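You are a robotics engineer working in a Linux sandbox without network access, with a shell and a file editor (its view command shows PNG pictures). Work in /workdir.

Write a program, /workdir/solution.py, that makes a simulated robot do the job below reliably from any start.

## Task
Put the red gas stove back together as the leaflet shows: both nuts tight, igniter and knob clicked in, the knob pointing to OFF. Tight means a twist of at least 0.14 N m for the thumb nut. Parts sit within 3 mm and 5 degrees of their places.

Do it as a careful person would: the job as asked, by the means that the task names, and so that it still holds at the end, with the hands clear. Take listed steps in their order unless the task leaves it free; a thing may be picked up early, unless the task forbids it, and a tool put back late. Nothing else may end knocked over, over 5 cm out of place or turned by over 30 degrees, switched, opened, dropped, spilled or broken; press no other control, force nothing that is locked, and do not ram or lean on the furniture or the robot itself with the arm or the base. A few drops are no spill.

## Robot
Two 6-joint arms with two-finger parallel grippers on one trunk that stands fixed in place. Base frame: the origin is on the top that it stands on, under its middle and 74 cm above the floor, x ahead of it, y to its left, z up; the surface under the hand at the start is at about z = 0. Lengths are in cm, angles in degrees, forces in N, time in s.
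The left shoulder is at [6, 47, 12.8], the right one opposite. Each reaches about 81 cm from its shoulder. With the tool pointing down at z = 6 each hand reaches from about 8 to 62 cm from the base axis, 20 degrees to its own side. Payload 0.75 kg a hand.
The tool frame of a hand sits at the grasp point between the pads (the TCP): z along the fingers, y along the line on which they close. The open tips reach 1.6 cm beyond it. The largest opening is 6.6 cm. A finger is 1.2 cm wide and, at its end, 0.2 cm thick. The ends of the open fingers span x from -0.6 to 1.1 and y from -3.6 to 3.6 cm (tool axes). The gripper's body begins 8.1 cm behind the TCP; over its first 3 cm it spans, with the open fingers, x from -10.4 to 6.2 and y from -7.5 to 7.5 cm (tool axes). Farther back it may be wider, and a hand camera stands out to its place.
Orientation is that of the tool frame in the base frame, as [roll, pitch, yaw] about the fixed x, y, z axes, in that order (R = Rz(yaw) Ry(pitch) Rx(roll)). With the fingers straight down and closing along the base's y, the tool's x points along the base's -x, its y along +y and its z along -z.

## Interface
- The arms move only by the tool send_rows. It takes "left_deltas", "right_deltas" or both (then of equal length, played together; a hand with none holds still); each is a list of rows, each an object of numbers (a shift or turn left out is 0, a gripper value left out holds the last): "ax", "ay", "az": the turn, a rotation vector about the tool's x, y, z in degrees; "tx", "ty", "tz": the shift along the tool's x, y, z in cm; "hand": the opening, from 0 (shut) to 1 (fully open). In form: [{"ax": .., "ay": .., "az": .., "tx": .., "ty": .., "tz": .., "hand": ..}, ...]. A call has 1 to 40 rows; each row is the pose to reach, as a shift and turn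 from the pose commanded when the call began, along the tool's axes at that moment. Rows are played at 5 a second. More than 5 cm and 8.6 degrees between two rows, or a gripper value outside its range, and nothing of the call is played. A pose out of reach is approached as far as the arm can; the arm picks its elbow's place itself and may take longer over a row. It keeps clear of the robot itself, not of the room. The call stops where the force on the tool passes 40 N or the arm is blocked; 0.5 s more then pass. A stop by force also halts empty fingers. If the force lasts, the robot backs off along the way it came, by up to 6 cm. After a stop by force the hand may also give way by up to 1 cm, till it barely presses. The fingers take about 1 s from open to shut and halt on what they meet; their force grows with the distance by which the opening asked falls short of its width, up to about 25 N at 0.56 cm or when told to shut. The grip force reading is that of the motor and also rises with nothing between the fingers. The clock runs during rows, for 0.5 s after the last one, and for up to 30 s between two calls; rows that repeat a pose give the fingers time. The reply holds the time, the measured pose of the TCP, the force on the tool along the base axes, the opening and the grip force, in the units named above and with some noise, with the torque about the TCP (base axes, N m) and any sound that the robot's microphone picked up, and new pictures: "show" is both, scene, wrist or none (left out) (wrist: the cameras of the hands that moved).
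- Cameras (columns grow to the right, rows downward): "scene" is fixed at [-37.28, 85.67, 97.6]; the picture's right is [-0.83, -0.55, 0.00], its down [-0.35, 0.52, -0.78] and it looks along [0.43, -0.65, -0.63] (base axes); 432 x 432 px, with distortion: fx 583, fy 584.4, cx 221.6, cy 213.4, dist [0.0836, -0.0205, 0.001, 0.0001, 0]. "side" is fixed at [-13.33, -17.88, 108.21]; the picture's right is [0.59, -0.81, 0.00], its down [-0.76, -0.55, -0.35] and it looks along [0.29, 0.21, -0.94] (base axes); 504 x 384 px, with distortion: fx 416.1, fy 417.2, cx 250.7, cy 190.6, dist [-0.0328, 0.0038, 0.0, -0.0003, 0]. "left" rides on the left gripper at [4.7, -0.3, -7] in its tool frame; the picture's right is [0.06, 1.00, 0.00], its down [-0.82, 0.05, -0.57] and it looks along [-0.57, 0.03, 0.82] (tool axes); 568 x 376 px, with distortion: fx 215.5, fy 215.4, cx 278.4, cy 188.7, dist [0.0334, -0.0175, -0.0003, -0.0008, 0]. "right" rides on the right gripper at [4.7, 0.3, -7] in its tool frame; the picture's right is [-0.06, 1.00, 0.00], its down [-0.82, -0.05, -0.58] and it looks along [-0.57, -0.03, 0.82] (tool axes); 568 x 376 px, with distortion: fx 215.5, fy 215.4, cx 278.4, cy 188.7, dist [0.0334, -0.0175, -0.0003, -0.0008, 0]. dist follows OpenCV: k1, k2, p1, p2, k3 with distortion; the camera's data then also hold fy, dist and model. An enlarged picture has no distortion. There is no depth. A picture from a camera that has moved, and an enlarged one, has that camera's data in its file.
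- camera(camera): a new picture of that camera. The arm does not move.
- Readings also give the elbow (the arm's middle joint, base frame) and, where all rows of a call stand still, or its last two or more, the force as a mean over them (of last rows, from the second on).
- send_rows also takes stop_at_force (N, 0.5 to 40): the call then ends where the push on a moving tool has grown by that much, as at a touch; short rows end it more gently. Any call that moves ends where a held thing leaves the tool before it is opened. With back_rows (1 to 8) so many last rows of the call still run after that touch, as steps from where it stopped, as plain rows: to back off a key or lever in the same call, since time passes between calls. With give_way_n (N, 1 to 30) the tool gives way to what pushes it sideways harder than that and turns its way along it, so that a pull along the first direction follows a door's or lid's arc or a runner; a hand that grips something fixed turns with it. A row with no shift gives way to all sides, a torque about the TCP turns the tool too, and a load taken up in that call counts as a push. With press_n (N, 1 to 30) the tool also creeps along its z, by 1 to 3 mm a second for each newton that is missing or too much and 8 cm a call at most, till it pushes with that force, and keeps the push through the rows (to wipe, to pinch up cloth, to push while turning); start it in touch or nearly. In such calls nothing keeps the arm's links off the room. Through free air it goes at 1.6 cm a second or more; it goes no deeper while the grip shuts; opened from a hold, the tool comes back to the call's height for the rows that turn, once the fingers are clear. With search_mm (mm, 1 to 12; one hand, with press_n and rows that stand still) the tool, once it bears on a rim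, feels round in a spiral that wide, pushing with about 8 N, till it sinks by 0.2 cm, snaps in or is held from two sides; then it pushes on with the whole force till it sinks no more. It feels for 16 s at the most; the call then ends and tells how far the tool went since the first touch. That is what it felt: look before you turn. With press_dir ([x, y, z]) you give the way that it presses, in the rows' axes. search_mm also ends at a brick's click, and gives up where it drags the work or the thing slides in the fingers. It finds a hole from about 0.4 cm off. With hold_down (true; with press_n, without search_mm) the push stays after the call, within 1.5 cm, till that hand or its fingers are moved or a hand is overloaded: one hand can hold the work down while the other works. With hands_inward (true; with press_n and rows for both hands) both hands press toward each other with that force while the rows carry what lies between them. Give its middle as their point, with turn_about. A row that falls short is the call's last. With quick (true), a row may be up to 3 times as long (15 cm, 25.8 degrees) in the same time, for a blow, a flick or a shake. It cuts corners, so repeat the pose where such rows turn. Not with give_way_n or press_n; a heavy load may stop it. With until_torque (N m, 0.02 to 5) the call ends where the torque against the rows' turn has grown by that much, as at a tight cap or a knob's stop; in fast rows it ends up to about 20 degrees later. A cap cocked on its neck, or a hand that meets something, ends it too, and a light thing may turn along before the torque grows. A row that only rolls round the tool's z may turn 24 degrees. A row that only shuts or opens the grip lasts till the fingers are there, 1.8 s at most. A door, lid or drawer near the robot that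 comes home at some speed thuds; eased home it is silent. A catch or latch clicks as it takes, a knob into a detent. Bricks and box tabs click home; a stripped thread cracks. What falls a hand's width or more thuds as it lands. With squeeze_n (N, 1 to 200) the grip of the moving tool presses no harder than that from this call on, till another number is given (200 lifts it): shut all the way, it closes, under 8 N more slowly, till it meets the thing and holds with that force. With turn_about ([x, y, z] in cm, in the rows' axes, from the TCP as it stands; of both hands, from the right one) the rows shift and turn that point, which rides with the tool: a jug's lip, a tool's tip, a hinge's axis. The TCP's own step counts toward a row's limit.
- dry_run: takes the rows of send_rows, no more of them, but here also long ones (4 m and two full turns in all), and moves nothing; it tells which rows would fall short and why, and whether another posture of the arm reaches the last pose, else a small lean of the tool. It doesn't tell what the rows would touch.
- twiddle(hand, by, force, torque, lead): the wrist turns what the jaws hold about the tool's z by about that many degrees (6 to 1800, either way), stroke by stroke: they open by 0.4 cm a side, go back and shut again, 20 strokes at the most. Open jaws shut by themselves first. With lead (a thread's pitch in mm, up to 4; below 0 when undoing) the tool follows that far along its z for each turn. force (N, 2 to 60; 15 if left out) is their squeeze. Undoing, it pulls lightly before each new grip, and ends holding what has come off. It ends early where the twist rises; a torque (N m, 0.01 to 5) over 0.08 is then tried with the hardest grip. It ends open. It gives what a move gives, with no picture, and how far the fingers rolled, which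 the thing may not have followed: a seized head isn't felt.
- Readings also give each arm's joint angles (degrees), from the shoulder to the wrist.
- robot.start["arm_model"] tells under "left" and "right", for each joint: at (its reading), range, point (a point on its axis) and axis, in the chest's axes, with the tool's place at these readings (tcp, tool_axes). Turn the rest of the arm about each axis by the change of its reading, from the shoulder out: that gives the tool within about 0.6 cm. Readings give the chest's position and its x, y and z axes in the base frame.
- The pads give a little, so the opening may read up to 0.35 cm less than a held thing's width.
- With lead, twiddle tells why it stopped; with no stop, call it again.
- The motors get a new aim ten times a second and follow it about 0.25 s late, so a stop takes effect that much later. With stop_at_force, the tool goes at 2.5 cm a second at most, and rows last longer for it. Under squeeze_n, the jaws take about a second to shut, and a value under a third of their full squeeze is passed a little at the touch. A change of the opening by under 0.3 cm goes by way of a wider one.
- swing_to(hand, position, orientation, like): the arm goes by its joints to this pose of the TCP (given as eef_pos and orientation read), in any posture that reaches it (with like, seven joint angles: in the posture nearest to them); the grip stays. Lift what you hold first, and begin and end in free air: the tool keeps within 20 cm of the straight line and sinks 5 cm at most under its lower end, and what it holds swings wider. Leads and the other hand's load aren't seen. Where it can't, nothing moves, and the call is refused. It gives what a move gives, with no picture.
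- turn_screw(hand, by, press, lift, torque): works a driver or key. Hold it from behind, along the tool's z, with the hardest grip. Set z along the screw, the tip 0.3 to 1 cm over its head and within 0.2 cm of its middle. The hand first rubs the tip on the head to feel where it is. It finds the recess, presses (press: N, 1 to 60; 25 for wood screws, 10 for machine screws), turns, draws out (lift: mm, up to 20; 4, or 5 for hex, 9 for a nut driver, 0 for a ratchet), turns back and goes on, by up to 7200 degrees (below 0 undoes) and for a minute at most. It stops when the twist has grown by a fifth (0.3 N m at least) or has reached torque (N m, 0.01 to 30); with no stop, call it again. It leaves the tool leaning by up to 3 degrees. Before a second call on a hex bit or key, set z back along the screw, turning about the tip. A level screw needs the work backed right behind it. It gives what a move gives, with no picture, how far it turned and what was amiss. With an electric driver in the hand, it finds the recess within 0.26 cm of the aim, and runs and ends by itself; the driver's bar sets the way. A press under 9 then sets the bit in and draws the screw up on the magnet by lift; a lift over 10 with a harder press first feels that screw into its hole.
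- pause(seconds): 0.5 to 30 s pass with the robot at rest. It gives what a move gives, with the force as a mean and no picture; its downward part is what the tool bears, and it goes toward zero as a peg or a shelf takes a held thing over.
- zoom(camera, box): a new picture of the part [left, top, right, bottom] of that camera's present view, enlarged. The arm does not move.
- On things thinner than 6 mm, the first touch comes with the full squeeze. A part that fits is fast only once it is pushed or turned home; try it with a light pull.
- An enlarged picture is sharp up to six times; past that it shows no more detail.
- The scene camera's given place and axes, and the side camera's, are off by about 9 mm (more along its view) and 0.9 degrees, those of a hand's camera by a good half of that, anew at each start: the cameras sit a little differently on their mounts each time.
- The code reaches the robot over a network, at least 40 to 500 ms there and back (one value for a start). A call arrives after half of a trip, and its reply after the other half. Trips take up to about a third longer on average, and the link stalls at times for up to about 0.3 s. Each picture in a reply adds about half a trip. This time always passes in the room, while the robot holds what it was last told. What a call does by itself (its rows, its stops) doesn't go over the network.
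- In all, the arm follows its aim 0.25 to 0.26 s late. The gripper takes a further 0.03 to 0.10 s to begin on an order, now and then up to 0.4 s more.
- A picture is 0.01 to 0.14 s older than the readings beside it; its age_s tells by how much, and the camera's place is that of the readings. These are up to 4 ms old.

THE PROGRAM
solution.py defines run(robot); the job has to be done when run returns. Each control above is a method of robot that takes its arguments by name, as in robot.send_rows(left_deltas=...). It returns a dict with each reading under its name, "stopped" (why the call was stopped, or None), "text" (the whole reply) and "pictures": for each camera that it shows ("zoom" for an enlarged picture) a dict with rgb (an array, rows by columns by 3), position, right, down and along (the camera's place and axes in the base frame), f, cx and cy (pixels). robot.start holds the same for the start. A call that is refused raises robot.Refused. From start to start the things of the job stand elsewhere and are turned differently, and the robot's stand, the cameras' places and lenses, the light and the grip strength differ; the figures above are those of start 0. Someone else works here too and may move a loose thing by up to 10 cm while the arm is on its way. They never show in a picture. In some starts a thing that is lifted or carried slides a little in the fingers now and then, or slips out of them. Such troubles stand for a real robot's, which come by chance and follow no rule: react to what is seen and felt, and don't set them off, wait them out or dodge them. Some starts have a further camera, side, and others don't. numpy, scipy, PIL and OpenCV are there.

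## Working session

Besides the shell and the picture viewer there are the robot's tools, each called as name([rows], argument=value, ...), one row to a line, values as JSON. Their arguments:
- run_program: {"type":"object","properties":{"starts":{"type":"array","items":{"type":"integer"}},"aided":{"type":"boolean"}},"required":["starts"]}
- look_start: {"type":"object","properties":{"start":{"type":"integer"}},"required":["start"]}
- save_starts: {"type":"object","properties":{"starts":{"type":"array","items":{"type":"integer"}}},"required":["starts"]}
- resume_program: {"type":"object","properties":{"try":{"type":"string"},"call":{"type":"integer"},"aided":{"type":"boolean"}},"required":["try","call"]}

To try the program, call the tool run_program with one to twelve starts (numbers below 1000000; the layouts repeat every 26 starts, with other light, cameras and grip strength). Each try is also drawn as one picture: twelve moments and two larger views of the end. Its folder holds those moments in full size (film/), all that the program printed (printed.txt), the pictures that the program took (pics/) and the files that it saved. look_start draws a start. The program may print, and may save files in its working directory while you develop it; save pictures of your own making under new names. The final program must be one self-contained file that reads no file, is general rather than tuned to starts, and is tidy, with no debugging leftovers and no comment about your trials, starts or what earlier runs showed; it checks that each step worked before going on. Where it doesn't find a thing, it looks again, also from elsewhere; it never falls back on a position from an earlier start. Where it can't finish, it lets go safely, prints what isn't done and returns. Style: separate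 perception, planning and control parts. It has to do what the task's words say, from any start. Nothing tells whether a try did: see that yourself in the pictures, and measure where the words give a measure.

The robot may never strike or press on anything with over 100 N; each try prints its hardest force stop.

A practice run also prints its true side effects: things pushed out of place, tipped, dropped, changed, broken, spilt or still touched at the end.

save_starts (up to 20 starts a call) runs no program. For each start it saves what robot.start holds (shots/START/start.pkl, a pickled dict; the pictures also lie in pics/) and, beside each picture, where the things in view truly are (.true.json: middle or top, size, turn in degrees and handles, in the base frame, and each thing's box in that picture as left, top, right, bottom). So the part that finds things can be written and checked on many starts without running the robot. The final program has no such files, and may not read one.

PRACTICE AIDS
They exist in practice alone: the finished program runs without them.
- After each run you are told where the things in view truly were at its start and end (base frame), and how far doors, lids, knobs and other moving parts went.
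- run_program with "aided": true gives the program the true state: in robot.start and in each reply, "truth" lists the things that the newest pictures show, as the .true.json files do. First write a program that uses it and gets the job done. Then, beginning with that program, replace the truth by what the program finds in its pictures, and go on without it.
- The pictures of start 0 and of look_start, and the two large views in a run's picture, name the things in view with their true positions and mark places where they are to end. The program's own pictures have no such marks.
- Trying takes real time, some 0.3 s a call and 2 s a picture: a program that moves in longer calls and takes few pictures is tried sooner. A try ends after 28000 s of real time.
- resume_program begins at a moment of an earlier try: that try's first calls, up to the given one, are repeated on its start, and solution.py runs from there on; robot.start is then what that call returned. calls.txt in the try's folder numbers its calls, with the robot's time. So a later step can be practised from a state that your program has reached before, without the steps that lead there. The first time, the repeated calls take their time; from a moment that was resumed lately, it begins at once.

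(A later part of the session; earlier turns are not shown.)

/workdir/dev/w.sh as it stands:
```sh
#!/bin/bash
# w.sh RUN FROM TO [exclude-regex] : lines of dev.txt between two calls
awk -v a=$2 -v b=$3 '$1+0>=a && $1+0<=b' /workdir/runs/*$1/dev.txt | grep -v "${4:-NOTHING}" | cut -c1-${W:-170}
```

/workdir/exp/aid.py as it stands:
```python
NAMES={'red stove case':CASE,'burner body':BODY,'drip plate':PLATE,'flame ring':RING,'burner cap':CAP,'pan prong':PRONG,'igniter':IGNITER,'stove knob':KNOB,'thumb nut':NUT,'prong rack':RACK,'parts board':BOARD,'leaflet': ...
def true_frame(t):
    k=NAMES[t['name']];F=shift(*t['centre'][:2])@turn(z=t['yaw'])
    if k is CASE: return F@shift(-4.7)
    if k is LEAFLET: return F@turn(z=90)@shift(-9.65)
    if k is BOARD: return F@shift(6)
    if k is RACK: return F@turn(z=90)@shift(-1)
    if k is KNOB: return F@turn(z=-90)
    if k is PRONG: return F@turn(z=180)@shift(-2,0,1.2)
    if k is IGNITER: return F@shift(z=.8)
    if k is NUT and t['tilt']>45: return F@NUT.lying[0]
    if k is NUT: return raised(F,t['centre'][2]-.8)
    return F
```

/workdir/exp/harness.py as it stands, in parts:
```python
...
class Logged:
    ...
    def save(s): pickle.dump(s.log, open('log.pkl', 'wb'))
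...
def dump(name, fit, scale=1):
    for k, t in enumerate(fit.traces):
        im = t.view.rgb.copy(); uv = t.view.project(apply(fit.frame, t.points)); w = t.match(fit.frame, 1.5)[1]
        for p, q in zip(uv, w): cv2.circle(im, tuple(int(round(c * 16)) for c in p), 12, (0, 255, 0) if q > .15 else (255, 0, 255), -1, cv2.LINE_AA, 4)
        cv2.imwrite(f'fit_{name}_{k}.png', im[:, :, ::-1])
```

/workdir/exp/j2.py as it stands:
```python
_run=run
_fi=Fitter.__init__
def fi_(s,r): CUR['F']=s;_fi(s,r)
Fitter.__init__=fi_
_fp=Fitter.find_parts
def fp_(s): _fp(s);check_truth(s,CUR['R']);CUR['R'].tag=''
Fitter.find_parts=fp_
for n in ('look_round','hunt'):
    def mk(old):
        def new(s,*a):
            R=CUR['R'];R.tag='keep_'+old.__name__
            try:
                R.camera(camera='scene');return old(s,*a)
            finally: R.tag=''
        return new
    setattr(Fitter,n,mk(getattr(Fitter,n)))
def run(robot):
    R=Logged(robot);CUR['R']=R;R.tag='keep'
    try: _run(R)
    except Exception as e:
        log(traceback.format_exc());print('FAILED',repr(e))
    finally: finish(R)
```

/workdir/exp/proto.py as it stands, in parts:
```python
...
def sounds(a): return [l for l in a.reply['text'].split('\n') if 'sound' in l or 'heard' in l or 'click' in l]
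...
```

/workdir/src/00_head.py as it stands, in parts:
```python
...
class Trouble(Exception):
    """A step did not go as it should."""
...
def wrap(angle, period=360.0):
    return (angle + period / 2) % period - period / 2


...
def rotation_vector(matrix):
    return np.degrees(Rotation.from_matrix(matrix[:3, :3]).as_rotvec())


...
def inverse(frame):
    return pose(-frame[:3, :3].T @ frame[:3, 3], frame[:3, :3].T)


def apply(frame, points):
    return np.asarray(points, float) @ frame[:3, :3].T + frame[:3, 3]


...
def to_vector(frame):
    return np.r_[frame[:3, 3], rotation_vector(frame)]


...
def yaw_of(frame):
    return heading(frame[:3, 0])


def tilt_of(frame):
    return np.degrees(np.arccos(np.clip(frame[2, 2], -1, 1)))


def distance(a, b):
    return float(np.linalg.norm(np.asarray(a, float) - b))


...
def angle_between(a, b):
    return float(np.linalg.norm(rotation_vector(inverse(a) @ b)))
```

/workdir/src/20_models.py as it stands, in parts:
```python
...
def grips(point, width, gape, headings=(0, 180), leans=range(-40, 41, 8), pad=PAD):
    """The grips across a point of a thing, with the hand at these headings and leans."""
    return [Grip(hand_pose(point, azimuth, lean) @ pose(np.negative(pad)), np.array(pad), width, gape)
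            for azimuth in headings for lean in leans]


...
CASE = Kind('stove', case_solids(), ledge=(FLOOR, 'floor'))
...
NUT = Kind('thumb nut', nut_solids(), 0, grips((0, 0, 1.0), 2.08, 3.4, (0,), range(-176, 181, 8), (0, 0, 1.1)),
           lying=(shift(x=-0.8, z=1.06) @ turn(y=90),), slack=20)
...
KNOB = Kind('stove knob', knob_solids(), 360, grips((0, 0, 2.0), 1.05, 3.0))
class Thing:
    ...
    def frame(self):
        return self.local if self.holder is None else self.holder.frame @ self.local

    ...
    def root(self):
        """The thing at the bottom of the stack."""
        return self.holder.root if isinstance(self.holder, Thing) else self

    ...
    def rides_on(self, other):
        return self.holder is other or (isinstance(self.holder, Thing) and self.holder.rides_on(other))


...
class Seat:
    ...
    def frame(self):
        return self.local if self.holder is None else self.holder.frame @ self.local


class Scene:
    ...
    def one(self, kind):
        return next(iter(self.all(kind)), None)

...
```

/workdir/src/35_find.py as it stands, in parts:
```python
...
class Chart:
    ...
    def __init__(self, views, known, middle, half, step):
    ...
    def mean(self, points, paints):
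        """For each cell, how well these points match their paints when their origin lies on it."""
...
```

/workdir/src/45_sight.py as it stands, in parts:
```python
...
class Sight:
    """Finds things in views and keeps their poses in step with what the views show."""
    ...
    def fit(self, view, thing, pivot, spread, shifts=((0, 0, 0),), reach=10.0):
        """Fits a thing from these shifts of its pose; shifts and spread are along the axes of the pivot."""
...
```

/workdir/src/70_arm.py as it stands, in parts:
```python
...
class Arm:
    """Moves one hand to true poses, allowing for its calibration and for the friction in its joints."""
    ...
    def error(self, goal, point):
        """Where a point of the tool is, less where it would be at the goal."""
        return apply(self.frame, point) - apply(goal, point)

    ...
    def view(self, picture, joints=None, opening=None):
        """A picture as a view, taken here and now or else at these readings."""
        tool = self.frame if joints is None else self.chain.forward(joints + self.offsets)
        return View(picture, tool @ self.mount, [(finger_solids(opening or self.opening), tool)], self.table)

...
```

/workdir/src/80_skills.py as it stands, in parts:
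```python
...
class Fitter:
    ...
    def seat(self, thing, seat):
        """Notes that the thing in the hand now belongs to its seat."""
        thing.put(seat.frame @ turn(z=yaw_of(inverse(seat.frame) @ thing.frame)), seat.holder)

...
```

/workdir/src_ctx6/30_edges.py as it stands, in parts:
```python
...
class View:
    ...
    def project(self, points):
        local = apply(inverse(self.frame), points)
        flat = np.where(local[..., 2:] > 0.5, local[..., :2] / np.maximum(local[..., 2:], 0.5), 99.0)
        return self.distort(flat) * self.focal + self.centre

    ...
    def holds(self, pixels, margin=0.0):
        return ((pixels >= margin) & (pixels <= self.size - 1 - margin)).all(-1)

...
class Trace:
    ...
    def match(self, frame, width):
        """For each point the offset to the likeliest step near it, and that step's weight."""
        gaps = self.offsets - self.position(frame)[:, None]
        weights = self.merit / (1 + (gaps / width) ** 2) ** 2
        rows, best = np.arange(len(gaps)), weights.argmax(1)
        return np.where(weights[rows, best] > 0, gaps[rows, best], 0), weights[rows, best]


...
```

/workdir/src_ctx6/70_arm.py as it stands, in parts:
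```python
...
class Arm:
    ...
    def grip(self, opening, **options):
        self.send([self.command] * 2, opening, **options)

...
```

```bash
cd /workdir; cat > exp/watch.py <<'EOF'


# ---- development watch: logs fits, compares with truth ----
import sys, traceback
LOG=open('dev.txt','w');CUR={};NF=[0];FITS=[]
def log(*a): print('%4d %5.0f'%(CUR['R'].n,CUR['R'].state.get('time_s',0)),*a,file=LOG,flush=True)
def v2s(v): return '['+' '.join('%.2f'%x for x in v[:3])+'|'+' '.join('%.1f'%x for x in v[3:])+']'
def short(t): return t.kind.name.split()[-1]
def keep(name,fit,thing,start,others):
    NF[0]+=1
    for k,t in enumerate(fit.traces[:1]):
        im=t.view.rgb.copy(); uv=t.view.project(apply(fit.frame,t.points)); w=t.match(fit.frame,1.5)[1]
        for p,q in zip(uv,w): cv2.circle(im,tuple(int(round(c*16)) for c in p),12,(0,255,0) if q>.15 else (255,0,255),-1,cv2.LINE_AA,4)
        cv2.imwrite(f'fit_{NF[0]:03d}_{name}.jpg',im[:,:,::-1],[1,92])
        keep_view(name,t.view,thing,start,fit.frame,fit.support)
    return NF[0]
def keep_view(name,v,thing,start,frame,support):
    FITS.append(dict(n=NF[0],name=name,call=CUR['R'].n,rgb=v.rgb,focal=v.focal,centre=v.centre,lens=v.lens,frame=v.frame,fingers=[(distance(f[0].corners[:4].mean(0),f[2].corners[:4].mean(0))-.17,T) for f,T in v.fingers],start=start,fit=frame,support=support,things=[(o.kind.name,o.frame,o is thing,o.rides_on(thing)) for o in CUR['F'].scene.things]))
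_fit=Sight.fit
def fit_(s,view,thing,*a,**k):
    st=thing.frame;f=_fit(s,view,thing,*a,**k);n=keep(short(thing)+'_held'*isinstance(thing.holder,Arm),f,thing,st,None)
    log('  fit',n,short(thing),'%.2f/%d'%(f.support,f.points),v2s(np.r_[f.frame[:3,3]-st[:3,3],rotation_vector(f.frame[:3,:3]@st[:3,:3].T)]),'z %.2f'%(f.frame[2,3]-(thing.root.frame[2,3] if thing.root is not thing else 0)));return f
Sight.fit=fit_
_th=Sight.track_held
def th_(s,view,thing,*a,**k):
    l0=thing.local.copy();ok=_th(s,view,thing,*a,**k);p=apply(inverse(l0),thing.grip.pad)
    log('  held',short(thing),ok,v2s(np.r_[apply(thing.local,p)-thing.grip.pad,rotation_vector(thing.local[:3,:3]@l0[:3,:3].T)]));return ok
Sight.track_held=th_
_rn=Sight.read_nut
def rn_(s,whole,close,nut):
    st=nut.frame;r=_rn(s,whole,close,nut)
    for nm,v in (('nutwhole',whole),('nutclose',close)):
        NF[0]+=1;keep_view(nm,v,nut,st,nut.frame,0);cv2.imwrite(f'fit_{NF[0]:03d}_{nm}.jpg',v.rgb[:,:,::-1],[1,92])
    log('  read_nut',NF[0],r,'tilt %.0f->%.0f'%(tilt_of(st),tilt_of(nut.frame)),'moved',(nut.middle-apply(st,NUT.middle)).round(2),'turned %.0f'%angle_between(st,nut.frame),'TRUE',true_rel(nut));return r
Sight.read_nut=rn_
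_riv=Sight.rivals
def riv_(s,views,thing,*a,**k):
    r=_riv(s,views,thing,*a,**k);log('  rivals',short(thing),len(views),' '.join('%.2f(%.0f,%.0f,%.1f,y%.0f,t%.0f)'%(q,*f[:3,3],yaw_of(f),tilt_of(f)) for q,f in r[:3]));return r
Sight.rivals=riv_
def watch(cls,name,before=None,after=None):
    old=getattr(cls,name)
    def new(s,*a,**k):
        if before: log(name,before(s,*a,**k))
        r=old(s,*a,**k)
        if after: log('  '+name,after(s,r,*a,**k))
        return r
    setattr(cls,name,new)
def e2s(a,goal,pt): return '[%.2f %.2f %.2f]'%tuple(a.error(goal,pt))
def snd(a): return ' '.join(l for l in a.reply['text'].splitlines() if l.startswith('heard'))
def lean_of(T): return 180-tilt_of(T)
def where(seat): return short(seat.holder) if seat.holder else 'table %s t%.0f'%(seat.frame[:2,3].round(0),tilt_of(seat.frame))
watch(Fitter,'reach_for',lambda s,t,m:f'{short(t)} {m.arm.side} lean {lean_of(m.source@m.grip.tool):.0f} cost {m.cost:.1f} to {where(m.seat)}',lambda s,r,t,m:f'{r}')
watch(Fitter,'lift',None,lambda s,r,t:f'{short(t)} width {s.arm.opening}')
watch(Fitter,'put',lambda s,t,seat:f'{short(t)} {t.holder.side} to {where(seat)}',lambda s,r,t,seat:f'{s.arm.sounds[-2:]} lean {lean_of(s.arm.frame):.0f}')
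watch(Fitter,'release',None,lambda s,r,t,seat,*a:f'{short(t)} {r} {v2s(to_vector(inverse(seat.frame)@t.frame))} TRUE {true_rel(t)}')
TR={}
def true_rel(t):
    T=[x for e in CUR['R'].log[-4:] for x in e['r'].get('truth') or ()];st=[x for x in T if x['name']=='red stove case']
    if st: TR['stove']=true_frame(st[-1])
    c=[x for x in T if NAMES.get(x['name']) is t.kind]
    if not c or 'stove' not in TR: return '-'
    mine=apply(inverse(CUR['F'].scene.one(CASE).frame),t.middle);x=min(c[::-1],key=lambda x:distance(apply(inverse(TR['stove']),x['centre']),mine))
    return '%s (mine %s) foot %.1f yaw %.0f tilt %s'%(apply(inverse(TR['stove']),x['centre']).round(1),mine.round(1),x['foot_top_z'][0],wrap(x['yaw']-yaw_of(TR['stove'])),x['tilt'])
watch(Sight,'misfit',None,lambda s,r,v,t:'%s %.2f %.1f'%(short(t),*r))
watch(Fitter,'empty_hand',lambda s,t:f'{short(t)} TRUE {true_rel(t)}',lambda s,r,t:r)
watch(Fitter,'hunt',lambda s,t:short(t))
TW=[]
_roll=Arm.roll
def roll_(s,angle,*a,**k):
    r=_roll(s,angle,*a,**k)
    if 'until_torque' in k: TW.append('%.2f%s'%(s.reply[s.side+'_wrist_torque'][2],'!'*r)+('(w%.2f)'%s.opening)*(not s.holds(NUT.grips[0])))
    return r
Arm.roll=roll_
def tw_(*a):
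    t=' '.join(TW);TW.clear();return t
watch(Fitter,'screw_down',None,tw_)
_note=Arm.note
def note_(s,r):
    _note(s,r)
    if 'R' in CUR and r.get('stopped') and 'torque grew' not in r['stopped'] or 'heard' in r['text'] or 'out of reach' in r['text']: log('  !!',s.side,r.get('stopped'),extra_text(r)[:200],'w',s.opening,'at',s.frame[:3,3].round(1))
Arm.note=note_
def ti_(s,m): Exception.__init__(s,m);log('TROUBLE',type(s).__name__,m,tw_())
Trouble.__init__=ti_
watch(Fitter,'look_round',lambda s,t:short(t))
watch(Fitter,'calibrate',None,lambda s,r,a,st:f'{a.side} off {a.offsets.round(1)} {v2s(to_vector(r))}')
watch(Arm,'settle',None,lambda s,r,g,p,*a,**k:e2s(s,g,p))
watch(Arm,'land',None,lambda s,r,g,p,*a,**k:e2s(s,g,p)+snd(s))
watch(Arm,'sink',None,lambda s,r,g,p:e2s(s,g,p)+snd(s)+str(s.reply[s.side+'_ft_force']))
watch(Arm,'press',None,lambda s,r,f,p:f'{f} z {apply(s.frame,p)[2]:.2f} {snd(s)}')
_sp=spot_stove
def spot_stove(view,guess):
    f=_sp(view,guess);log('  spot %.2f'%f.support,v2s(to_vector(inverse(guess)@f.frame)));return f
def extra_text(r): return ' | '.join(l for l in r['text'].splitlines() if not l.startswith(('left_','right_','chest','time_s')) and 'joints allow' not in l)
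def finish(R):
    for e in R.log:
        for p in (e['r'].get('pictures') or {}).values():
            if not e['tag'].startswith('keep'): p.pop('rgb',None) if e['r'] is not R.start else None
    R.save();pickle.dump(FITS,open('fits.pkl','wb'))
def check_truth(F,R):
    T={}
    for r in [R.start]+[e['r'] for e in R.log]:
        for t in r.get('truth') or (): T[(t['name'],round(t['centre'][0]),round(t['centre'][1]))]=t
    T=[(NAMES[t['name']],true_frame(t)) for t in T.values() if t['name'] in NAMES]
    st=[f for k,f in T if k is CASE]
    if not st: return
    fix=F.scene.one(CASE).frame@inverse(st[0]);txt='stove '+v2s(to_vector(inverse(st[0])@F.scene.one(CASE).frame))
    for t in F.scene.things:
        if t.holder is None and t.kind is not CASE:
            c=[fix@f for k,f in T if k is t.kind]
            if not c: continue
            f=min(c,key=lambda f:distance(f[:2,3],t.frame[:2,3]));d=distance(f[:2,3],t.frame[:2,3]);a=wrap(yaw_of(f)-yaw_of(t.frame),t.kind.period or 1e-3)
            txt+=f' {short(t)} {d:.1f}/{a:.0f}'
            if d>2.5 or abs(a)>15 and t.kind is not KNOB: txt+='!!';print('WRONG',short(t))
    log(txt)
EOF
./mk.sh exp/aid.py exp/watch.py exp/j2.py; cat src/30_edges.py src/35_find.py
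```

```text
# ======================================================================================
# Perception: fitting a solid's edges to pictures
# ======================================================================================

class View:
    """A picture, the pose of its camera (x right, y down, z along), the fingers in it and the table's tone."""

    def __init__(self, picture, frame=None, fingers=(), table=None):
        self.fingers, self.table, self.shares = list(fingers), table, None
        self.rgb = np.ascontiguousarray(picture['rgb'])
        self.smooth = cv2.GaussianBlur(self.rgb.astype(np.float32), (0, 0), 0.6)
        self.size = np.array(self.rgb.shape[1::-1])
        self.focal = np.array([picture['f'], picture.get('fy', picture['f'])], float)
        self.enlarged = self.focal[0] > 450
        self.centre = np.array([picture['cx'], picture['cy']], float)
        self.lens = np.asarray(picture.get('dist', np.zeros(5)), float)
        left, _, right = np.linalg.svd(np.c_[picture['right'], picture['down'], picture['along']])
        self.read_frame = pose(picture['position'], left @ right)
        self.frame = self.read_frame if frame is None else frame

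    def distort(self, flat):
        k1, k2, p1, p2, k3 = self.lens
        x, y = flat[..., 0], flat[..., 1]
        square = np.minimum(x * x + y * y, 3.0)
        gain = 1 + square * (k1 + square * (k2 + square * k3))
        return np.stack([x * gain + 2 * p1 * x * y + p2 * (square + 2 * x * x),
                         y * gain + 2 * p2 * x * y + p1 * (square + 2 * y * y)], -1)

    def project(self, points):
        local = apply(inverse(self.frame), points)
        flat = np.where(local[..., 2:] > 0.5, local[..., :2] / np.maximum(local[..., 2:], 0.5), 99.0)
        return self.distort(flat) * self.focal + self.centre

    def rays(self, pixels):
        wanted = (np.asarray(pixels, float) - self.centre) / self.focal
        flat = wanted.copy()
        for _ in range(6):
            flat += wanted - self.distort(flat)
        return unit(np.concatenate([flat, np.ones_like(flat[..., :1])], -1)) @ self.frame[:3, :3].T

    def on_plane(self, pixels, height):
        """Where the rays through these pixels meet the level plane at that height."""
        rays, eye = self.rays(pixels), self.frame[:3, 3]
        return eye + rays * ((height - eye[2]) / np.minimum(rays[..., 2:], -1e-3))

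    def holds(self, pixels, margin=0.0):
        return ((pixels >= margin) & (pixels <= self.size - 1 - margin)).all(-1)

    def colours(self, pixels):
        """Colours at a two-dimensional array of pixels."""
        return cv2.remap(self.smooth, pixels.astype(np.float32), None, cv2.INTER_CUBIC,
                         borderMode=cv2.BORDER_REPLICATE)


def tone(colours):
    """Brightness and two hues on a logarithmic scale, so that differences ignore exposure."""
    red, green, blue = np.moveaxis(np.log(np.maximum(colours, 0) + 20.0), -1, 0)
    return np.stack([(red + green + blue) / 3, red - green, green - blue], -1)


class Trace:
    """The visible edges of one body in one view, with the colour step expected across each."""

    def __init__(self, view, solids, frame, others, spacing=5.0):
        self.view = view
        eye = view.frame[:3, 3]
        local_eye = apply(inverse(frame), eye)
        scale = np.median([distance(solid.centre, local_eye) for solid in solids]) / view.focal[0]
        self.step = spacing * scale
        pieces = [piece for solid in solids if solid.traced for piece in solid.outline(local_eye, self.step)]
        sharp, tangents, points = (np.concatenate(column) for column in zip(*pieces))
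        edge = np.concatenate([np.full(len(piece[0]), n) for n, piece in enumerate(pieces)])
        index = np.flatnonzero(view.holds(view.project(apply(frame, sharp)), 4))
        world = apply(frame, sharp[index])
        pixels = view.project(world)
        along = unit(view.project(world + 0.01 * tangents[index] @ frame[:3, :3].T) - pixels)
        across = np.c_[-along[:, 1], along[:, 0]]
        rays = np.concatenate([unit(world - eye), view.rays(pixels + 1.3 * across),
                               view.rays(pixels - 1.3 * across)])
        depth, paint, normal, owner = (np.split(column, 3) for column in
                                       cast_rays([(solids, frame), *view.fingers, *others], eye, rays))
        keep = depth[0] > np.linalg.norm(world - eye, axis=1) - 0.06
        keep &= (owner[1] == 0) | (owner[2] == 0)
        keep &= (paint[1] != paint[2]) | (np.abs(normal[1] - normal[2])[:, 2] > 0.4)
        keep &= ~(np.isin(paint[1], DARK) & np.isin(paint[2], DARK) & (owner[1] != owner[2]))
        sides = [tone(PAINT_COLOURS[paint[n]] * (0.5 + 0.5 * np.clip(normal[n][:, 2:], 0, 1))) for n in (1, 2)]
        self.index, self.edge = index[keep], edge[index[keep]]
        self.points, self.tangents = points[self.index], tangents[self.index]
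        self.expected = (sides[0] - sides[1])[keep]
        unknown = PAINT_NAMES.index('unknown')
        self.open_minded = ((paint[1] == unknown) | (paint[2] == unknown))[keep]

    def search(self, frame, reach):
        """Looks across each edge for colour steps, and rates how well each fits the expected one."""
        world = apply(frame, self.points)
        self.anchor = self.view.project(world)
        along = unit(self.view.project(world + 0.01 * self.tangents @ frame[:3, :3].T) - self.anchor)
        self.across = np.c_[-along[:, 1], along[:, 0]]
        offsets = np.arange(-reach - 2.5, reach + 2.6, 0.5)
        line = self.anchor[:, None] + offsets[:, None] * self.across[:, None]
        profile = sum(self.view.colours(line + side * along[:, None]) for side in (-1.2, 0, 1.2)) / 3
        slope = np.linalg.norm(profile[:, 2:] - profile[:, :-2], axis=2)[:, 2:-2]
        before, peak, after = slope[:, :-2], slope[:, 1:-1], slope[:, 2:]
        tones = tone(profile)
        step = tones[:, 8:] - tones[:, :-8]
        expected = self.expected[:, None]
        share = (step[..., 1:] * expected[..., 1:]).sum(2) / ((expected[..., 1:] ** 2).sum(2) + 1e-3)
        hue_error = np.linalg.norm(step[..., 1:] - np.clip(share, 0.45, 1.8)[..., None] * expected[..., 1:], axis=2)
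        hue_error /= 0.2 + 0.25 * np.linalg.norm(expected[..., 1:], axis=2) + 0.15 * np.abs(step[..., 0])
        light = step[..., 0] * np.sign(expected[..., 0])
        light_error = np.maximum(0.6 * np.abs(expected[..., 0]) - 0.2 - light, 0) / 0.35
        likeness = np.where(self.open_minded[:, None], 0.7, np.exp(-hue_error ** 2 - light_error ** 2))
        strength = np.tanh(np.linalg.norm(step, axis=2) / 0.35) * np.tanh(np.maximum(peak - 2.5, 0) / 12)
        is_peak = (peak >= before) & (peak > after) & self.view.holds(line[:, 4:-4], 2)
        self.merit = np.where(is_peak, likeness * strength, 0)
        self.offsets = offsets[4:-4] + 0.25 * (before - after) / np.minimum(before - 2 * peak + after, -1e-6)

    def position(self, frame):
        return ((self.view.project(apply(frame, self.points)) - self.anchor) * self.across).sum(1)

    def match(self, frame, width):
        """For each point the offset to the likeliest step near it, and that step's weight."""
        gaps = self.offsets - self.position(frame)[:, None]
        weights = self.merit / (1 + (gaps / width) ** 2) ** 2
        rows, best = np.arange(len(gaps)), weights.argmax(1)
        return np.where(weights[rows, best] > 0, gaps[rows, best], 0), weights[rows, best]


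@dataclass
class Fit:
    frame: np.ndarray
    support: float
    points: int
    information: np.ndarray
    traces: list = field(default_factory=list)


def fit_pose(views, solids, start, spread, others=(), reach=8.0, pivot=np.eye(4)):
    """Moves a body from start till its edges lie on those in the views.

    spread is the doubt about start: shifts along and turns about the axes of the body's pivot frame.
    Support is the share of its visible edges that the pictures bear out.
    """
    prior = np.diag(1 / np.asarray(spread, float) ** 2)
    back = inverse(pivot)

    def placed(vector):
        return start @ pivot @ from_vector(vector) @ back

    state, information, traces = np.zeros(6), prior, []
    stages = [reach / 2 ** n for n in range(8) if reach / 2 ** n > 3.5] + [3.0, 2.0]
    for stage in stages:
        traces = [Trace(view, solids, placed(state), others) for view in views]
        traces = [trace for trace in traces if len(trace.points) > 3]
        if not traces:
            return Fit(start, 0.0, 0, prior)
        slopes = []
        for trace in traces:
            trace.search(placed(state), np.ceil(stage))
            slopes.append(np.stack([trace.position(placed(state + 0.01 * axis)) / 0.01 for axis in np.eye(6)], 1))
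        slopes = np.concatenate(slopes)
        for width in np.geomspace(stage, max(stage / 3, 0.8), 5):
            gaps, weights = map(np.concatenate, zip(*(trace.match(placed(state), width) for trace in traces)))
            weighted = slopes.T * weights
            information = weighted @ slopes + prior
            state = state + np.linalg.solve(information, weighted @ gaps - prior @ state)
    weights = np.concatenate([trace.match(placed(state), 1.5)[1] for trace in traces])
    return Fit(placed(state), float((weights > 0.15).mean()), len(weights), information, traces)




# ======================================================================================
# Perception: finding things by their colours
# ======================================================================================

# For each paint its tone less the table's, and how far that varies.
TONES = {
    'table': ((-0.1, 0.0, 0.0), (0.5, 0.07, 0.07)), 'red': ((-0.85, 1.3, 0.4), (0.6, 0.3, 0.25)),
    'steel': ((0.0, 0.23, 0.19), (0.4, 0.08, 0.09)), 'cast': ((-0.4, 0.21, 0.17), (0.45, 0.08, 0.09)),
    'floor': ((-0.95, 0.44, 0.43), (0.35, 0.17, 0.15)), 'black': ((-1.25, 0.25, 0.23), (0.42, 0.15, 0.2)),
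    'brass': ((-0.45, 0.38, 1.2), (0.5, 0.1, 0.33)), 'wood': ((-0.4, 0.46, 0.77), (0.4, 0.09, 0.2)),
    'white': ((0.1, 0.23, 0.17), (0.5, 0.15, 0.1)),
}


def table_tone(pictures):
    """The tone of the table top: the bluest wide surface in these pictures."""
    tones = np.concatenate([tone(picture['rgb'][:180:4, ::4].astype(float)).reshape(-1, 3) for picture in pictures])
    blueness = -tones[:, 1:].sum(1)
    return np.median(tones[np.abs(blueness - np.percentile(blueness, 88)) < 0.05], axis=0)


def paint_shares(view, pixels):
    """How well each paint matches at these pixels, from 0 to 1."""
    column, row = np.moveaxis(np.clip(np.rint(pixels), 0, view.size - 1).astype(int), -1, 0)
    tones = tone(view.smooth[row, column]) - view.table
    shares = np.full((*tones.shape[:-1], len(PAINTS)), 0.5, np.float32)
    for name, (mean, spread) in TONES.items():
        likeness = 1.6 * np.exp(-0.5 * (((tones - mean) / spread) ** 2).sum(-1))
        shares[..., PAINT_NAMES.index(name)] = np.minimum(likeness, 1)
    return shares


def pixel_grid(low, high, step):
    return np.stack(np.meshgrid(*(np.arange(a, b, step) for a, b in zip(low, high))), -1)


class Chart:
    """What paint the views show over a level grid, at any height, where nothing known is in the way."""

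    def __init__(self, views, known, middle, half, step):
        self.step, self.layers, self.sources = step, {}, []
        self.cells = pixel_grid(np.subtract(middle, half), np.add(middle, half), step)
        for view in views:
            pixels = pixel_grid((1.5, 1.5), view.size + 2, 4)
            depth, _, _, owner = cast_rays([*view.fingers, *known], view.frame[:3, 3], view.rays(pixels).reshape(-1, 3))
            hidden = np.where(owner >= 0, depth, np.inf).reshape(pixels.shape[:2]).astype(np.float32)
            if view.shares is None:
                view.shares = paint_shares(view, pixel_grid((0, 0), view.size, 1))
            self.sources.append((view, view.shares, cv2.erode(hidden, np.ones((3, 3)))))

    def layer(self, height):
        if height not in self.layers:
            points = np.dstack([self.cells, np.full(self.cells.shape[:2], height)])
            total = np.full((*points.shape[:2], 1), 1e-12, np.float32)
            sums = total * np.r_[0.6, np.full(len(PAINTS) - 1, 0.15)].astype(np.float32)
            for view, shares, hidden in self.sources:
                pixels = view.project(points)
                seen = np.nonzero(view.holds(pixels, 1))
                column, row = np.rint(pixels[seen]).astype(int).T
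                span = np.linalg.norm(points[seen] - view.frame[:3, 3], axis=1)
                free = hidden[row // 4, column // 4] > span + 3
                weight = (free * ((view.frame[2, 3] - height) / span ** 3) ** 2)[:, None]
                total[seen] += weight
                sums[seen] += weight * shares[row, column]
            self.layers[height] = np.ascontiguousarray(np.moveaxis(sums / total, 2, 0))
        return self.layers[height]

    def mean(self, points, paints):
        """For each cell, how well these points match their paints when their origin lies on it."""
        rows, columns = self.cells.shape[:2]
        total = np.zeros((rows, columns), np.float32)
        for (x, y), z, paint in zip(np.rint(points[:, :2] / self.step).astype(int), points[:, 2], paints):
            if abs(x) < columns and abs(y) < rows:
                part = self.layer(float(np.rint(z / 0.8) * 0.8))[paint]
                total[max(-y, 0):rows - max(y, 0), max(-x, 0):columns - max(x, 0)] += (
                    part[max(y, 0):rows + min(y, 0), max(x, 0):columns + min(x, 0)])
        return total / len(points)

    def candidates(self, solids, rest, yaws, period, count, grounds=('table',)):
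        """The poses at which a body that rests like this, with these paints round it, matches best."""
        skin = apply(rest, np.concatenate([solid.skin(1.0) for solid in solids]))
        low, high = skin.min(0)[:2], skin.max(0)[:2]
        step = np.sqrt(np.prod(high - low)) / 11
        gap = 0.6 + 0.25 * min(np.ptp(skin[:, 2]), 6)
        flat = pixel_grid(low - gap - 2 * step, high + gap + 2 * step, step)
        ground, eye = np.c_[flat.reshape(-1, 2), np.full(flat.size // 2, skin[:, 2].min())], 1e4 * UP
        rays = unit(ground - eye)
        depth, paint, _, owner = cast_rays([(solids, rest)], eye, rays)
        tops = eye + depth[:, None] * rays
        inside = np.flatnonzero((owner == 0) & (tops[:, 2] < 10))
        away = step * cv2.distanceTransform((owner < 0).reshape(flat.shape[:2]).astype(np.uint8), cv2.DIST_L2, 5)
        outside = np.flatnonzero((away > gap) & (away < gap + 1.5 * step))
        outside = outside[::len(outside) // 40 + 1]

        def score(spin):
            setting = sum(self.mean(apply(spin, ground[outside]), np.full(len(outside), PAINT_NAMES.index(name)))
                          for name in grounds)
            return self.mean(apply(spin, tops[inside]), paint[inside]) * np.minimum(setting, 1) ** 2

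        scores, found = np.array([score(turn(z=yaw)) for yaw in yaws]), []
        for _ in range(count):
            best = np.unravel_index(scores.argmax(), scores.shape)
            place = self.cells[best[1:]]
            found.append(shift(*place) @ turn(z=yaws[best[0]]) @ rest)
            near = np.linalg.norm(self.cells - place, axis=2) < max(4 * step, 2.0)
            alike = np.abs(wrap(np.subtract(yaws, yaws[best[0]]), period or 360)) < 35
            scores[alike[:, None, None] & near] = 0
        return found


def coverage(view, solids, frame, others):
    """How many pixels a body covers in a view, and how well they match its paints."""
    corners = view.project(apply(frame, np.concatenate([solid.skin(3.0) for solid in solids])))
    low, high = np.clip([corners.min(0), corners.max(0)], 0, view.size - 1)
    if (high - low).min() < 2:
        return 0.0, 0.0
    step = max(np.sqrt(np.prod(high - low)) / 30, 1)
    pixels = pixel_grid(low, high, step).reshape(-1, 2)
    _, paint, _, owner = cast_rays([(solids, frame), *view.fingers, *others], view.frame[:3, 3], view.rays(pixels))
    own = np.flatnonzero(owner == 0)
    if len(own) < 4:
        return 0.0, 0.0
    return len(own) * step ** 2, float(paint_shares(view, pixels[own])[np.arange(len(own)), paint[own]].mean())


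def verify(views, solids, start, known, reach=6.0):
    """Fits a body that lies on the table in the two views that show most of it; rates it from 0 to 1."""
    views = sorted(views, key=lambda view: -coverage(view, solids, start, known)[0])[:2]
    lying = pose(axes=start[:3, :3].T)
    fit = fit_pose(views, solids, start, (1, 1, 0.1, 0.3, 0.3, 10), known, reach, pivot=lying)
    areas, shares = np.array([coverage(view, solids, fit.frame, known) for view in views]).T
    return fit.support * (areas @ shares) / (areas.sum() + 20), fit.frame


def grain(view, point, radius):
    """How parallel the lines round a point are, from 0 to 1, and their heading if they are level."""
    middle, span = view.project(point), radius * view.focal[0] / distance(view.frame[:3, 3], point)
    pixels = pixel_grid(middle - span, middle + span, span / 15)
    down, right = np.gradient(view.colours(pixels)[..., :2].sum(2))
    slopes = (right + 1j * down)[np.linalg.norm(pixels - middle, axis=2) < span]
    mean = (np.abs(slopes) * np.exp(2j * np.angle(slopes))).sum() / (np.abs(slopes).sum() + 1e-6)
    along = np.array([-np.sin(np.angle(mean) / 2), np.cos(np.angle(mean) / 2)])
    first, last = view.on_plane([middle - along, middle + along], point[2])
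    return abs(mean), heading(last - first)
```

run_program(starts=[167,181,168,178], aided=true)

```text
start 167: the program ran to its end; ended at 787 s after 162 calls; force stops 0; side effects: none; picture: runs/020_start167/film.png
truly, at the start (base frame, cm): red stove case middle [27.2, -7.2, 4.3], turned 3.0 degrees; burner body middle [16.4, 14.4, 2.4], turned -137.0 degrees; drip plate middle [42.6, 27.4, 1.0], turned -2.0 degrees; flame ring middle [12.1, 31.1, 0.9], turned 80.0 degrees; burner cap middle [33.6, -25.5, 0.8], turned -67.0 degrees; pan prong middle [43.6, -30.8, 3.4], turned -172.0 degrees; pan prong middle [44.1, -34.7, 3.4], turned -172.0 degrees; pan prong middle [44.6, -38.7, 3.4], turned -172.0 degrees; pan prong middle [45.2, -42.7, 3.4], turned -172.0 degrees; igniter middle [20.9, -35.7, 3.6], turned -98.0 degrees; stove knob middle [30.8, -41.3, 1.4], turned 178.0 degrees; thumb nut middle [26.5, -28.1, 1.0], turned -93.0 degrees; thumb nut middle [36.1, -50.8, 0.8], turned 110.0 degrees; prong rack middle [43.4, -36.9, 1.2], turned -82.0 degrees; parts board middle [21.8, -29.8, 1.0], turned -98.0 degrees; leaflet middle [60.4, -10.7, 13.3], turned -94.0 degrees
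truly, at the end (base frame, cm): red stove case middle [27.2, -7.2, 4.3], turned 3.0 degrees; burner body middle [22.5, -7.5, 5.0], turned -177.0 degrees; drip plate middle [42.6, 27.4, 1.0], turned -2.0 degrees; flame ring middle [12.1, 31.1, 0.9], turned 80.0 degrees; burner cap middle [33.6, -25.5, 0.8], turned -67.0 degrees; pan prong middle [43.6, -30.8, 3.4], turned -172.0 degrees; pan prong middle [44.1, -34.7, 3.4], turned -172.0 degrees; pan prong middle [44.6, -38.7, 3.4], turned -172.0 degrees; pan prong middle [45.2, -42.7, 3.4], turned -172.0 degrees; igniter middle [26.5, -7.3, 5.7], turned -73.0 degrees; stove knob middle [30.8, -41.3, 1.4], turned 178.0 degrees; thumb nut middle [26.5, -28.1, 1.0], turned -93.0 degrees; thumb nut middle [36.1, -50.8, 0.8], turned 110.0 degrees; prong rack middle [43.4, -36.9, 1.2], turned -82.0 degrees; parts board middle [21.8, -29.7, 1.0], turned -98.0 degrees
Giving up: the thumb nut is nowhere to be seen. Not fitted: first nut, second nut, drip plate, flame ring, burner cap, first prong, second prong, third prong, fourth prong, knob.

start 181: the program ran to its end; ended at 953 s after 287 calls; force stops 0; side effects: none; picture: runs/020_start181/film.png
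truly, at the start (base frame, cm): red stove case middle [37.6, 7.6, 4.3], turned 98.0 degrees; burner body middle [14.5, 1.6, 2.4], turned 161.0 degrees; drip plate middle [34.6, 39.0, 1.0], turned -73.0 degrees; flame ring middle [21.5, 60.3, 0.9], turned -101.0 degrees; burner cap middle [11.8, -14.4, 0.8], turned -26.0 degrees; pan prong middle [43.1, -18.6, 3.4], turned -154.0 degrees; pan prong middle [44.9, -22.2, 3.4], turned -154.0 degrees; pan prong middle [46.6, -25.8, 3.4], turned -154.0 degrees; pan prong middle [48.4, -29.4, 3.4], turned -154.0 degrees; igniter middle [30.0, -26.4, 3.6], turned -78.0 degrees; stove knob middle [13.0, -31.4, 1.4], turned -146.0 degrees; thumb nut middle [24.1, -19.4, 1.0], turned -77.0 degrees; thumb nut middle [20.1, -25.9, 0.8], turned 91.0 degrees; parts board middle [28.7, -20.5, 1.0], turned -78.0 degrees; prong rack middle [44.8, -24.4, 1.2], turned -64.0 degrees; leaflet middle [62.5, 10.1, 13.3], turned -90.0 degrees
truly, at the end (base frame, cm): red stove case middle [38.6, 7.8, 4.3], turned 84.0 degrees; burner body middle [38.1, 3.2, 5.0], turned 84.0 degrees; drip plate middle [34.6, 39.0, 1.0], turned -73.0 degrees; flame ring middle [21.5, 60.3, 0.9], turned -101.0 degrees; burner cap middle [11.8, -14.4, 0.8], turned -26.0 degrees; pan prong middle [43.1, -18.6, 3.4], turned -154.0 degrees; pan prong middle [44.9, -22.2, 3.4], turned -154.0 degrees; pan prong middle [46.6, -25.8, 3.4], turned -154.0 degrees; pan prong middle [48.4, -29.4, 3.4], turned -154.0 degrees; igniter middle [38.5, 7.1, 5.7], turned -66.0 degrees; stove knob middle [13.0, -31.4, 1.4], turned -146.0 degrees; thumb nut middle [29.7, 0.7, 2.8], turned -77.0 degrees; thumb nut middle [43.8, 2.5, 3.7], turned 31.0 degrees; prong rack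 middle [44.8, -24.4, 1.2], turned -64.0 degrees; parts board middle [28.8, -20.5, 1.0], turned -78.0 degrees
Trying again: stopped in row 9 (right hand): the held thing left the tool.
Trying again: the nut has come off its stud.
Giving up: the thumb nut is nowhere to be seen. Not fitted: second nut, drip plate, flame ring, burner cap, first prong, second prong, third prong, fourth prong, knob.

start 168: the program ran to its end; ended at 1529 s after 533 calls; force stops 0; side effects: none; picture: runs/020_start168/film.png
truly, at the start (base frame, cm): red stove case middle [38.9, -7.3, 4.3], turned -95.0 degrees; burner body middle [18.9, 14.4, 2.4], turned 4.0 degrees; drip plate middle [41.7, 26.5, 1.0], turned -89.0 degrees; flame ring middle [24.4, 40.5, 0.9], turned -171.0 degrees; burner cap middle [12.5, -5.9, 0.8], turned -12.0 degrees; pan prong middle [46.0, -27.0, 3.4], turned -173.0 degrees; pan prong middle [46.5, -31.0, 3.4], turned -173.0 degrees; pan prong middle [46.9, -35.0, 3.4], turned -173.0 degrees; pan prong middle [47.4, -38.9, 3.4], turned -173.0 degrees; igniter middle [30.2, -45.0, 3.6], turned -90.0 degrees; stove knob middle [22.2, -19.6, 1.4], turned -143.0 degrees; thumb nut middle [12.7, -22.6, 0.8], turned 127.0 degrees; thumb nut middle [29.6, -31.2, 1.4], turned -149.0 degrees; parts board middle [30.2, -39.0, 1.0], turned -90.0 degrees; prong rack middle [45.7, -33.1, 1.2], turned -83.0 degrees; leaflet middle [62.9, -5.0, 13.3], turned -90.0 degrees
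truly, at the end (base frame, cm): red stove case middle [38.8, -7.6, 4.3], turned -95.0 degrees; burner body middle [39.2, -3.0, 5.0], turned 85.0 degrees; drip plate middle [39.3, -2.9, 7.0], turned 175.0 degrees; flame ring middle [39.3, -2.9, 7.6], turned 153.0 degrees; burner cap middle [39.2, -2.8, 8.6], turned -17.0 degrees; pan prong middle [46.0, -27.1, 3.4], turned -173.0 degrees; pan prong middle [41.9, -8.1, 7.7], turned -44.0 degrees; pan prong middle [34.2, 3.2, 8.5], turned 130.0 degrees; pan prong middle [45.5, 2.2, 8.5], turned 40.0 degrees; igniter middle [38.9, -6.9, 5.7], turned -46.0 degrees; stove knob middle [22.2, -19.6, 1.4], turned -143.0 degrees; thumb nut middle [33.5, -2.4, 3.7], turned -153.0 degrees; thumb nut middle [45.0, -3.4, 3.7], turned -8.0 degrees; parts board middle [30.3, -39.0, 1.0], turned -90.0 degrees; prong rack middle [45.7, -33.2, 1.2], turned -83.0 degrees
Trying again: the pan prong does not sit right.
Trying again: the pan prong does not sit right.
Trying again: no way to move the pan prong.
Giving up: the pan prong is nowhere to be seen. Not fitted: third prong, fourth prong, knob.

start 178: the program ran to its end; ended at 1623 s after 569 calls; force stops 0; side effects: none; picture: runs/020_start178/film.png
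truly, at the start (base frame, cm): red stove case middle [38.2, -6.4, 4.3], turned -83.0 degrees; burner body middle [18.9, 15.1, 2.4], turned -7.0 degrees; drip plate middle [35.6, 28.6, 1.0], turned -82.0 degrees; flame ring middle [18.6, 33.6, 0.9], turned 14.0 degrees; burner cap middle [12.5, -3.1, 0.8], turned -118.0 degrees; pan prong middle [45.9, -32.4, 3.4], turned -169.0 degrees; pan prong middle [46.7, -36.4, 3.4], turned -169.0 degrees; pan prong middle [47.4, -40.3, 3.4], turned -169.0 degrees; pan prong middle [48.2, -44.2, 3.4], turned -169.0 degrees; igniter middle [33.0, -44.4, 3.6], turned -91.0 degrees; stove knob middle [19.8, -14.8, 1.4], turned 21.0 degrees; thumb nut middle [20.1, -30.9, 0.8], turned 100.0 degrees; thumb nut middle [23.3, -40.5, 0.8], turned 55.0 degrees; parts board middle [33.0, -38.4, 1.0], turned -91.0 degrees; prong rack middle [46.1, -38.5, 1.2], turned -79.0 degrees
truly, at the end (base frame, cm): red stove case middle [38.5, -6.3, 4.3], turned -85.0 degrees; burner body middle [38.2, -1.7, 5.0], turned -85.0 degrees; drip plate middle [38.0, -1.7, 7.0], turned -85.0 degrees; flame ring middle [38.2, -1.8, 7.6], turned 4.0 degrees; burner cap middle [38.2, -1.8, 8.6], turned -98.0 degrees; pan prong middle [32.8, -7.8, 8.5], turned -130.0 degrees; pan prong middle [44.2, -6.9, 8.5], turned -40.0 degrees; pan prong middle [31.9, 3.5, 8.5], turned 140.0 degrees; pan prong middle [44.1, 5.5, 10.0], turned 50.0 degrees; igniter middle [38.5, -5.6, 5.7], turned -40.0 degrees; stove knob middle [32.3, -17.0, 8.0], turned -85.0 degrees; thumb nut middle [43.9, -1.1, 3.7], turned -78.0 degrees; thumb nut middle [32.3, -2.1, 3.7], turned -111.0 degrees; parts board middle [33.0, -38.4, 1.0], turned -91.0 degrees; prong rack middle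 [46.3, -38.6, 1.2], turned -80.0 degrees
Trying again: the pan prong does not sit right.
The stove is put together.
```

```bash
cd /workdir; W=200 dev/w.sh 020_start167 0 200 "settle\|spot\|fit \|sink\|land" | cut -c1-210 | tail -50
```

```text
  49   169   lift body width 5.53
  49   169 put body left to stove
  50   174   held body True [-0.01 0.01 -0.02|-0.5 0.2 -0.5]
  51   180   held body True [0.00 -0.00 0.00|-0.0 -0.1 0.0]
  58   196   put [] lean 8
  63   206   release body True [0.00 0.00 -0.00|-0.0 -0.0 -179.9] TRUE [-0.  -0.1  5. ] (mine [-0. -0.  5.]) foot 2.6 yaw -180 tilt 0
  63   206 reach_for nut right lean 34 cost 7.7 to table [  2. -25.] t0
  66   251   read_nut 20 False tilt 90->90 moved [0. 0. 0.] turned 0 TRUE [  2.9 -20.8   1. ] (mine [  2.8 -20.8   1. ]) foot 0.0 yaw -96 tilt 90
  67   251 look_round nut
  68   258   rivals nut 1 0.20(26,-30,1.1,y115,t90) 0.16(25,-29,1.1,y35,t90) 0.15(27,-28,1.1,y-119,t90)
  69   263   rivals nut 2 0.18(25,-29,1.1,y22,t90) 0.16(27,-28,1.1,y-150,t90) 0.16(25,-28,1.1,y-47,t90)
  70   273   rivals nut 3 0.21(27,-28,1.1,y-152,t90) 0.20(25,-29,1.1,y25,t90) 0.13(27,-29,1.1,y152,t90)
  71   280   rivals nut 4 0.21(27,-28,1.1,y-152,t90) 0.20(25,-29,1.1,y25,t90) 0.13(27,-29,1.1,y152,t90)
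  72   280 hunt nut
  78   300   rivals nut 6 0.18(27,-28,1.1,y-151,t90) 0.16(25,-29,1.1,y20,t90) 0.15(26,-29,0.0,y0,t0)
  85   325   rivals nut 12 0.18(27,-28,1.1,y-151,t90) 0.16(25,-29,1.1,y20,t90) 0.15(26,-29,0.0,y0,t0)
  90   354   rivals nut 16 0.16(25,-29,1.1,y20,t90) 0.14(25,-28,1.1,y-32,t90) 0.12(26,-28,1.1,y-97,t90)
  95   382   rivals nut 20 0.16(25,-29,1.1,y20,t90) 0.14(25,-28,1.1,y-32,t90) 0.12(26,-28,1.1,y-97,t90)
  95   382   rivals nut 20 0.16(25,-29,1.1,y20,t90) 0.14(25,-28,1.1,y-32,t90) 0.12(26,-28,1.1,y-97,t90)
  95   382   reach_for False
  95   382 reach_for nut right lean 26 cost 8.7 to table [  2. -20.] t0
  98   417   read_nut 23 True tilt 90->90 moved [0.   0.03 0.14] turned 2 TRUE [  2.9 -20.8   1. ] (mine [  2.9 -20.8   1.2]) foot 0.0 yaw -96 tilt 90
  98   417   reach_for False
  98   417 reach_for nut right lean 34 cost 7.3 to table [  2. -25.] t0
 100   453   read_nut 26 False tilt 90->90 moved [0. 0. 0.] turned 0 TRUE [  2.9 -20.8   1. ] (mine [  2.9 -20.8   1.1]) foot 0.0 yaw -96 tilt 90
 101   453 look_round nut
 102   460   rivals nut 1 0.10(26,-30,1.1,y117,t90) 0.08(25,-29,1.1,y-2,t90) 0.07(27,-28,1.1,y-146,t90)
 103   466   rivals nut 2 0.08(25,-29,1.1,y15,t90) 0.08(27,-28,1.1,y-151,t90) 0.08(26,-28,1.1,y-96,t90)
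 104   476   rivals nut 3 0.10(25,-29,1.1,y19,t90) 0.10(27,-28,1.1,y-157,t90) 0.07(26,-29,0.0,y-0,t0)
 105   483   rivals nut 4 0.10(25,-29,1.1,y19,t90) 0.10(27,-28,1.1,y-157,t90) 0.07(26,-29,0.0,y-0,t0)
 106   483 hunt nut
 112   502   rivals nut 6 0.09(25,-29,1.1,y-11,t90) 0.07(25,-29,1.1,y20,t90) 0.07(40,-39,2.2,y161,t90)
 119   528   rivals nut 12 0.10(19,-32,0.5,y-0,t0) 0.09(25,-29,1.1,y-11,t90) 0.09(20,-32,0.5,y0,t0)
 124   556   rivals nut 16 0.10(25,-29,1.1,y-9,t90) 0.08(40,-37,2.2,y-152,t90) 0.07(25,-29,1.1,y20,t90)
 129   586   rivals nut 20 0.10(25,-29,1.1,y-9,t90) 0.08(40,-37,2.2,y-152,t90) 0.07(25,-29,1.1,y20,t90)
 129   586   rivals nut 20 0.10(25,-29,1.1,y-9,t90) 0.08(40,-37,2.2,y-152,t90) 0.07(25,-29,1.1,y20,t90)
 129   586   reach_for False
 129   586 reach_for nut right lean 34 cost 7.7 to table [  2. -25.] t0
 132   624   read_nut 29 False tilt 90->90 moved [0. 0. 0.] turned 0 TRUE [  2.9 -20.8   1. ] (mine [  2.8 -20.8   1. ]) foot 0.0 yaw -96 tilt 90
 133   624 look_round nut
 134   631   rivals nut 1 0.05(27,-30,1.1,y122,t90) 0.04(26,-28,1.1,y-93,t90) 0.04(26,-28,1.1,y-38,t90)
 135   637   rivals nut 2 0.04(19,-34,0.5,y-0,t0) 0.04(27,-28,1.1,y-147,t90) 0.04(26,-28,1.1,y-103,t90)
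 136   646   rivals nut 3 0.05(27,-28,1.1,y-150,t90) 0.05(25,-29,1.1,y22,t90) 0.04(19,-34,0.5,y0,t0)
 137   653   rivals nut 4 0.05(25,-29,1.1,y22,t90) 0.04(27,-28,1.1,y-133,t90) 0.04(19,-34,0.5,y0,t0)
 138   653 hunt nut
 144   672   rivals nut 6 0.09(40,-38,2.2,y-173,t90) 0.08(41,-43,2.2,y156,t90) 0.05(25,-29,1.1,y-11,t90)
 151   698   rivals nut 12 0.10(19,-32,0.5,y0,t0) 0.09(40,-38,2.2,y-173,t90) 0.08(41,-43,2.2,y156,t90)
 156   727   rivals nut 16 0.09(41,-43,2.2,y-177,t90) 0.08(40,-37,2.2,y-164,t90) 0.05(25,-29,1.1,y-11,t90)
 161   755   rivals nut 20 0.09(41,-43,2.2,y-177,t90) 0.08(40,-37,2.2,y-164,t90) 0.05(25,-29,1.1,y-11,t90)
 161   755   rivals nut 20 0.09(41,-43,2.2,y-177,t90) 0.08(40,-37,2.2,y-164,t90) 0.05(25,-29,1.1,y-11,t90)
```

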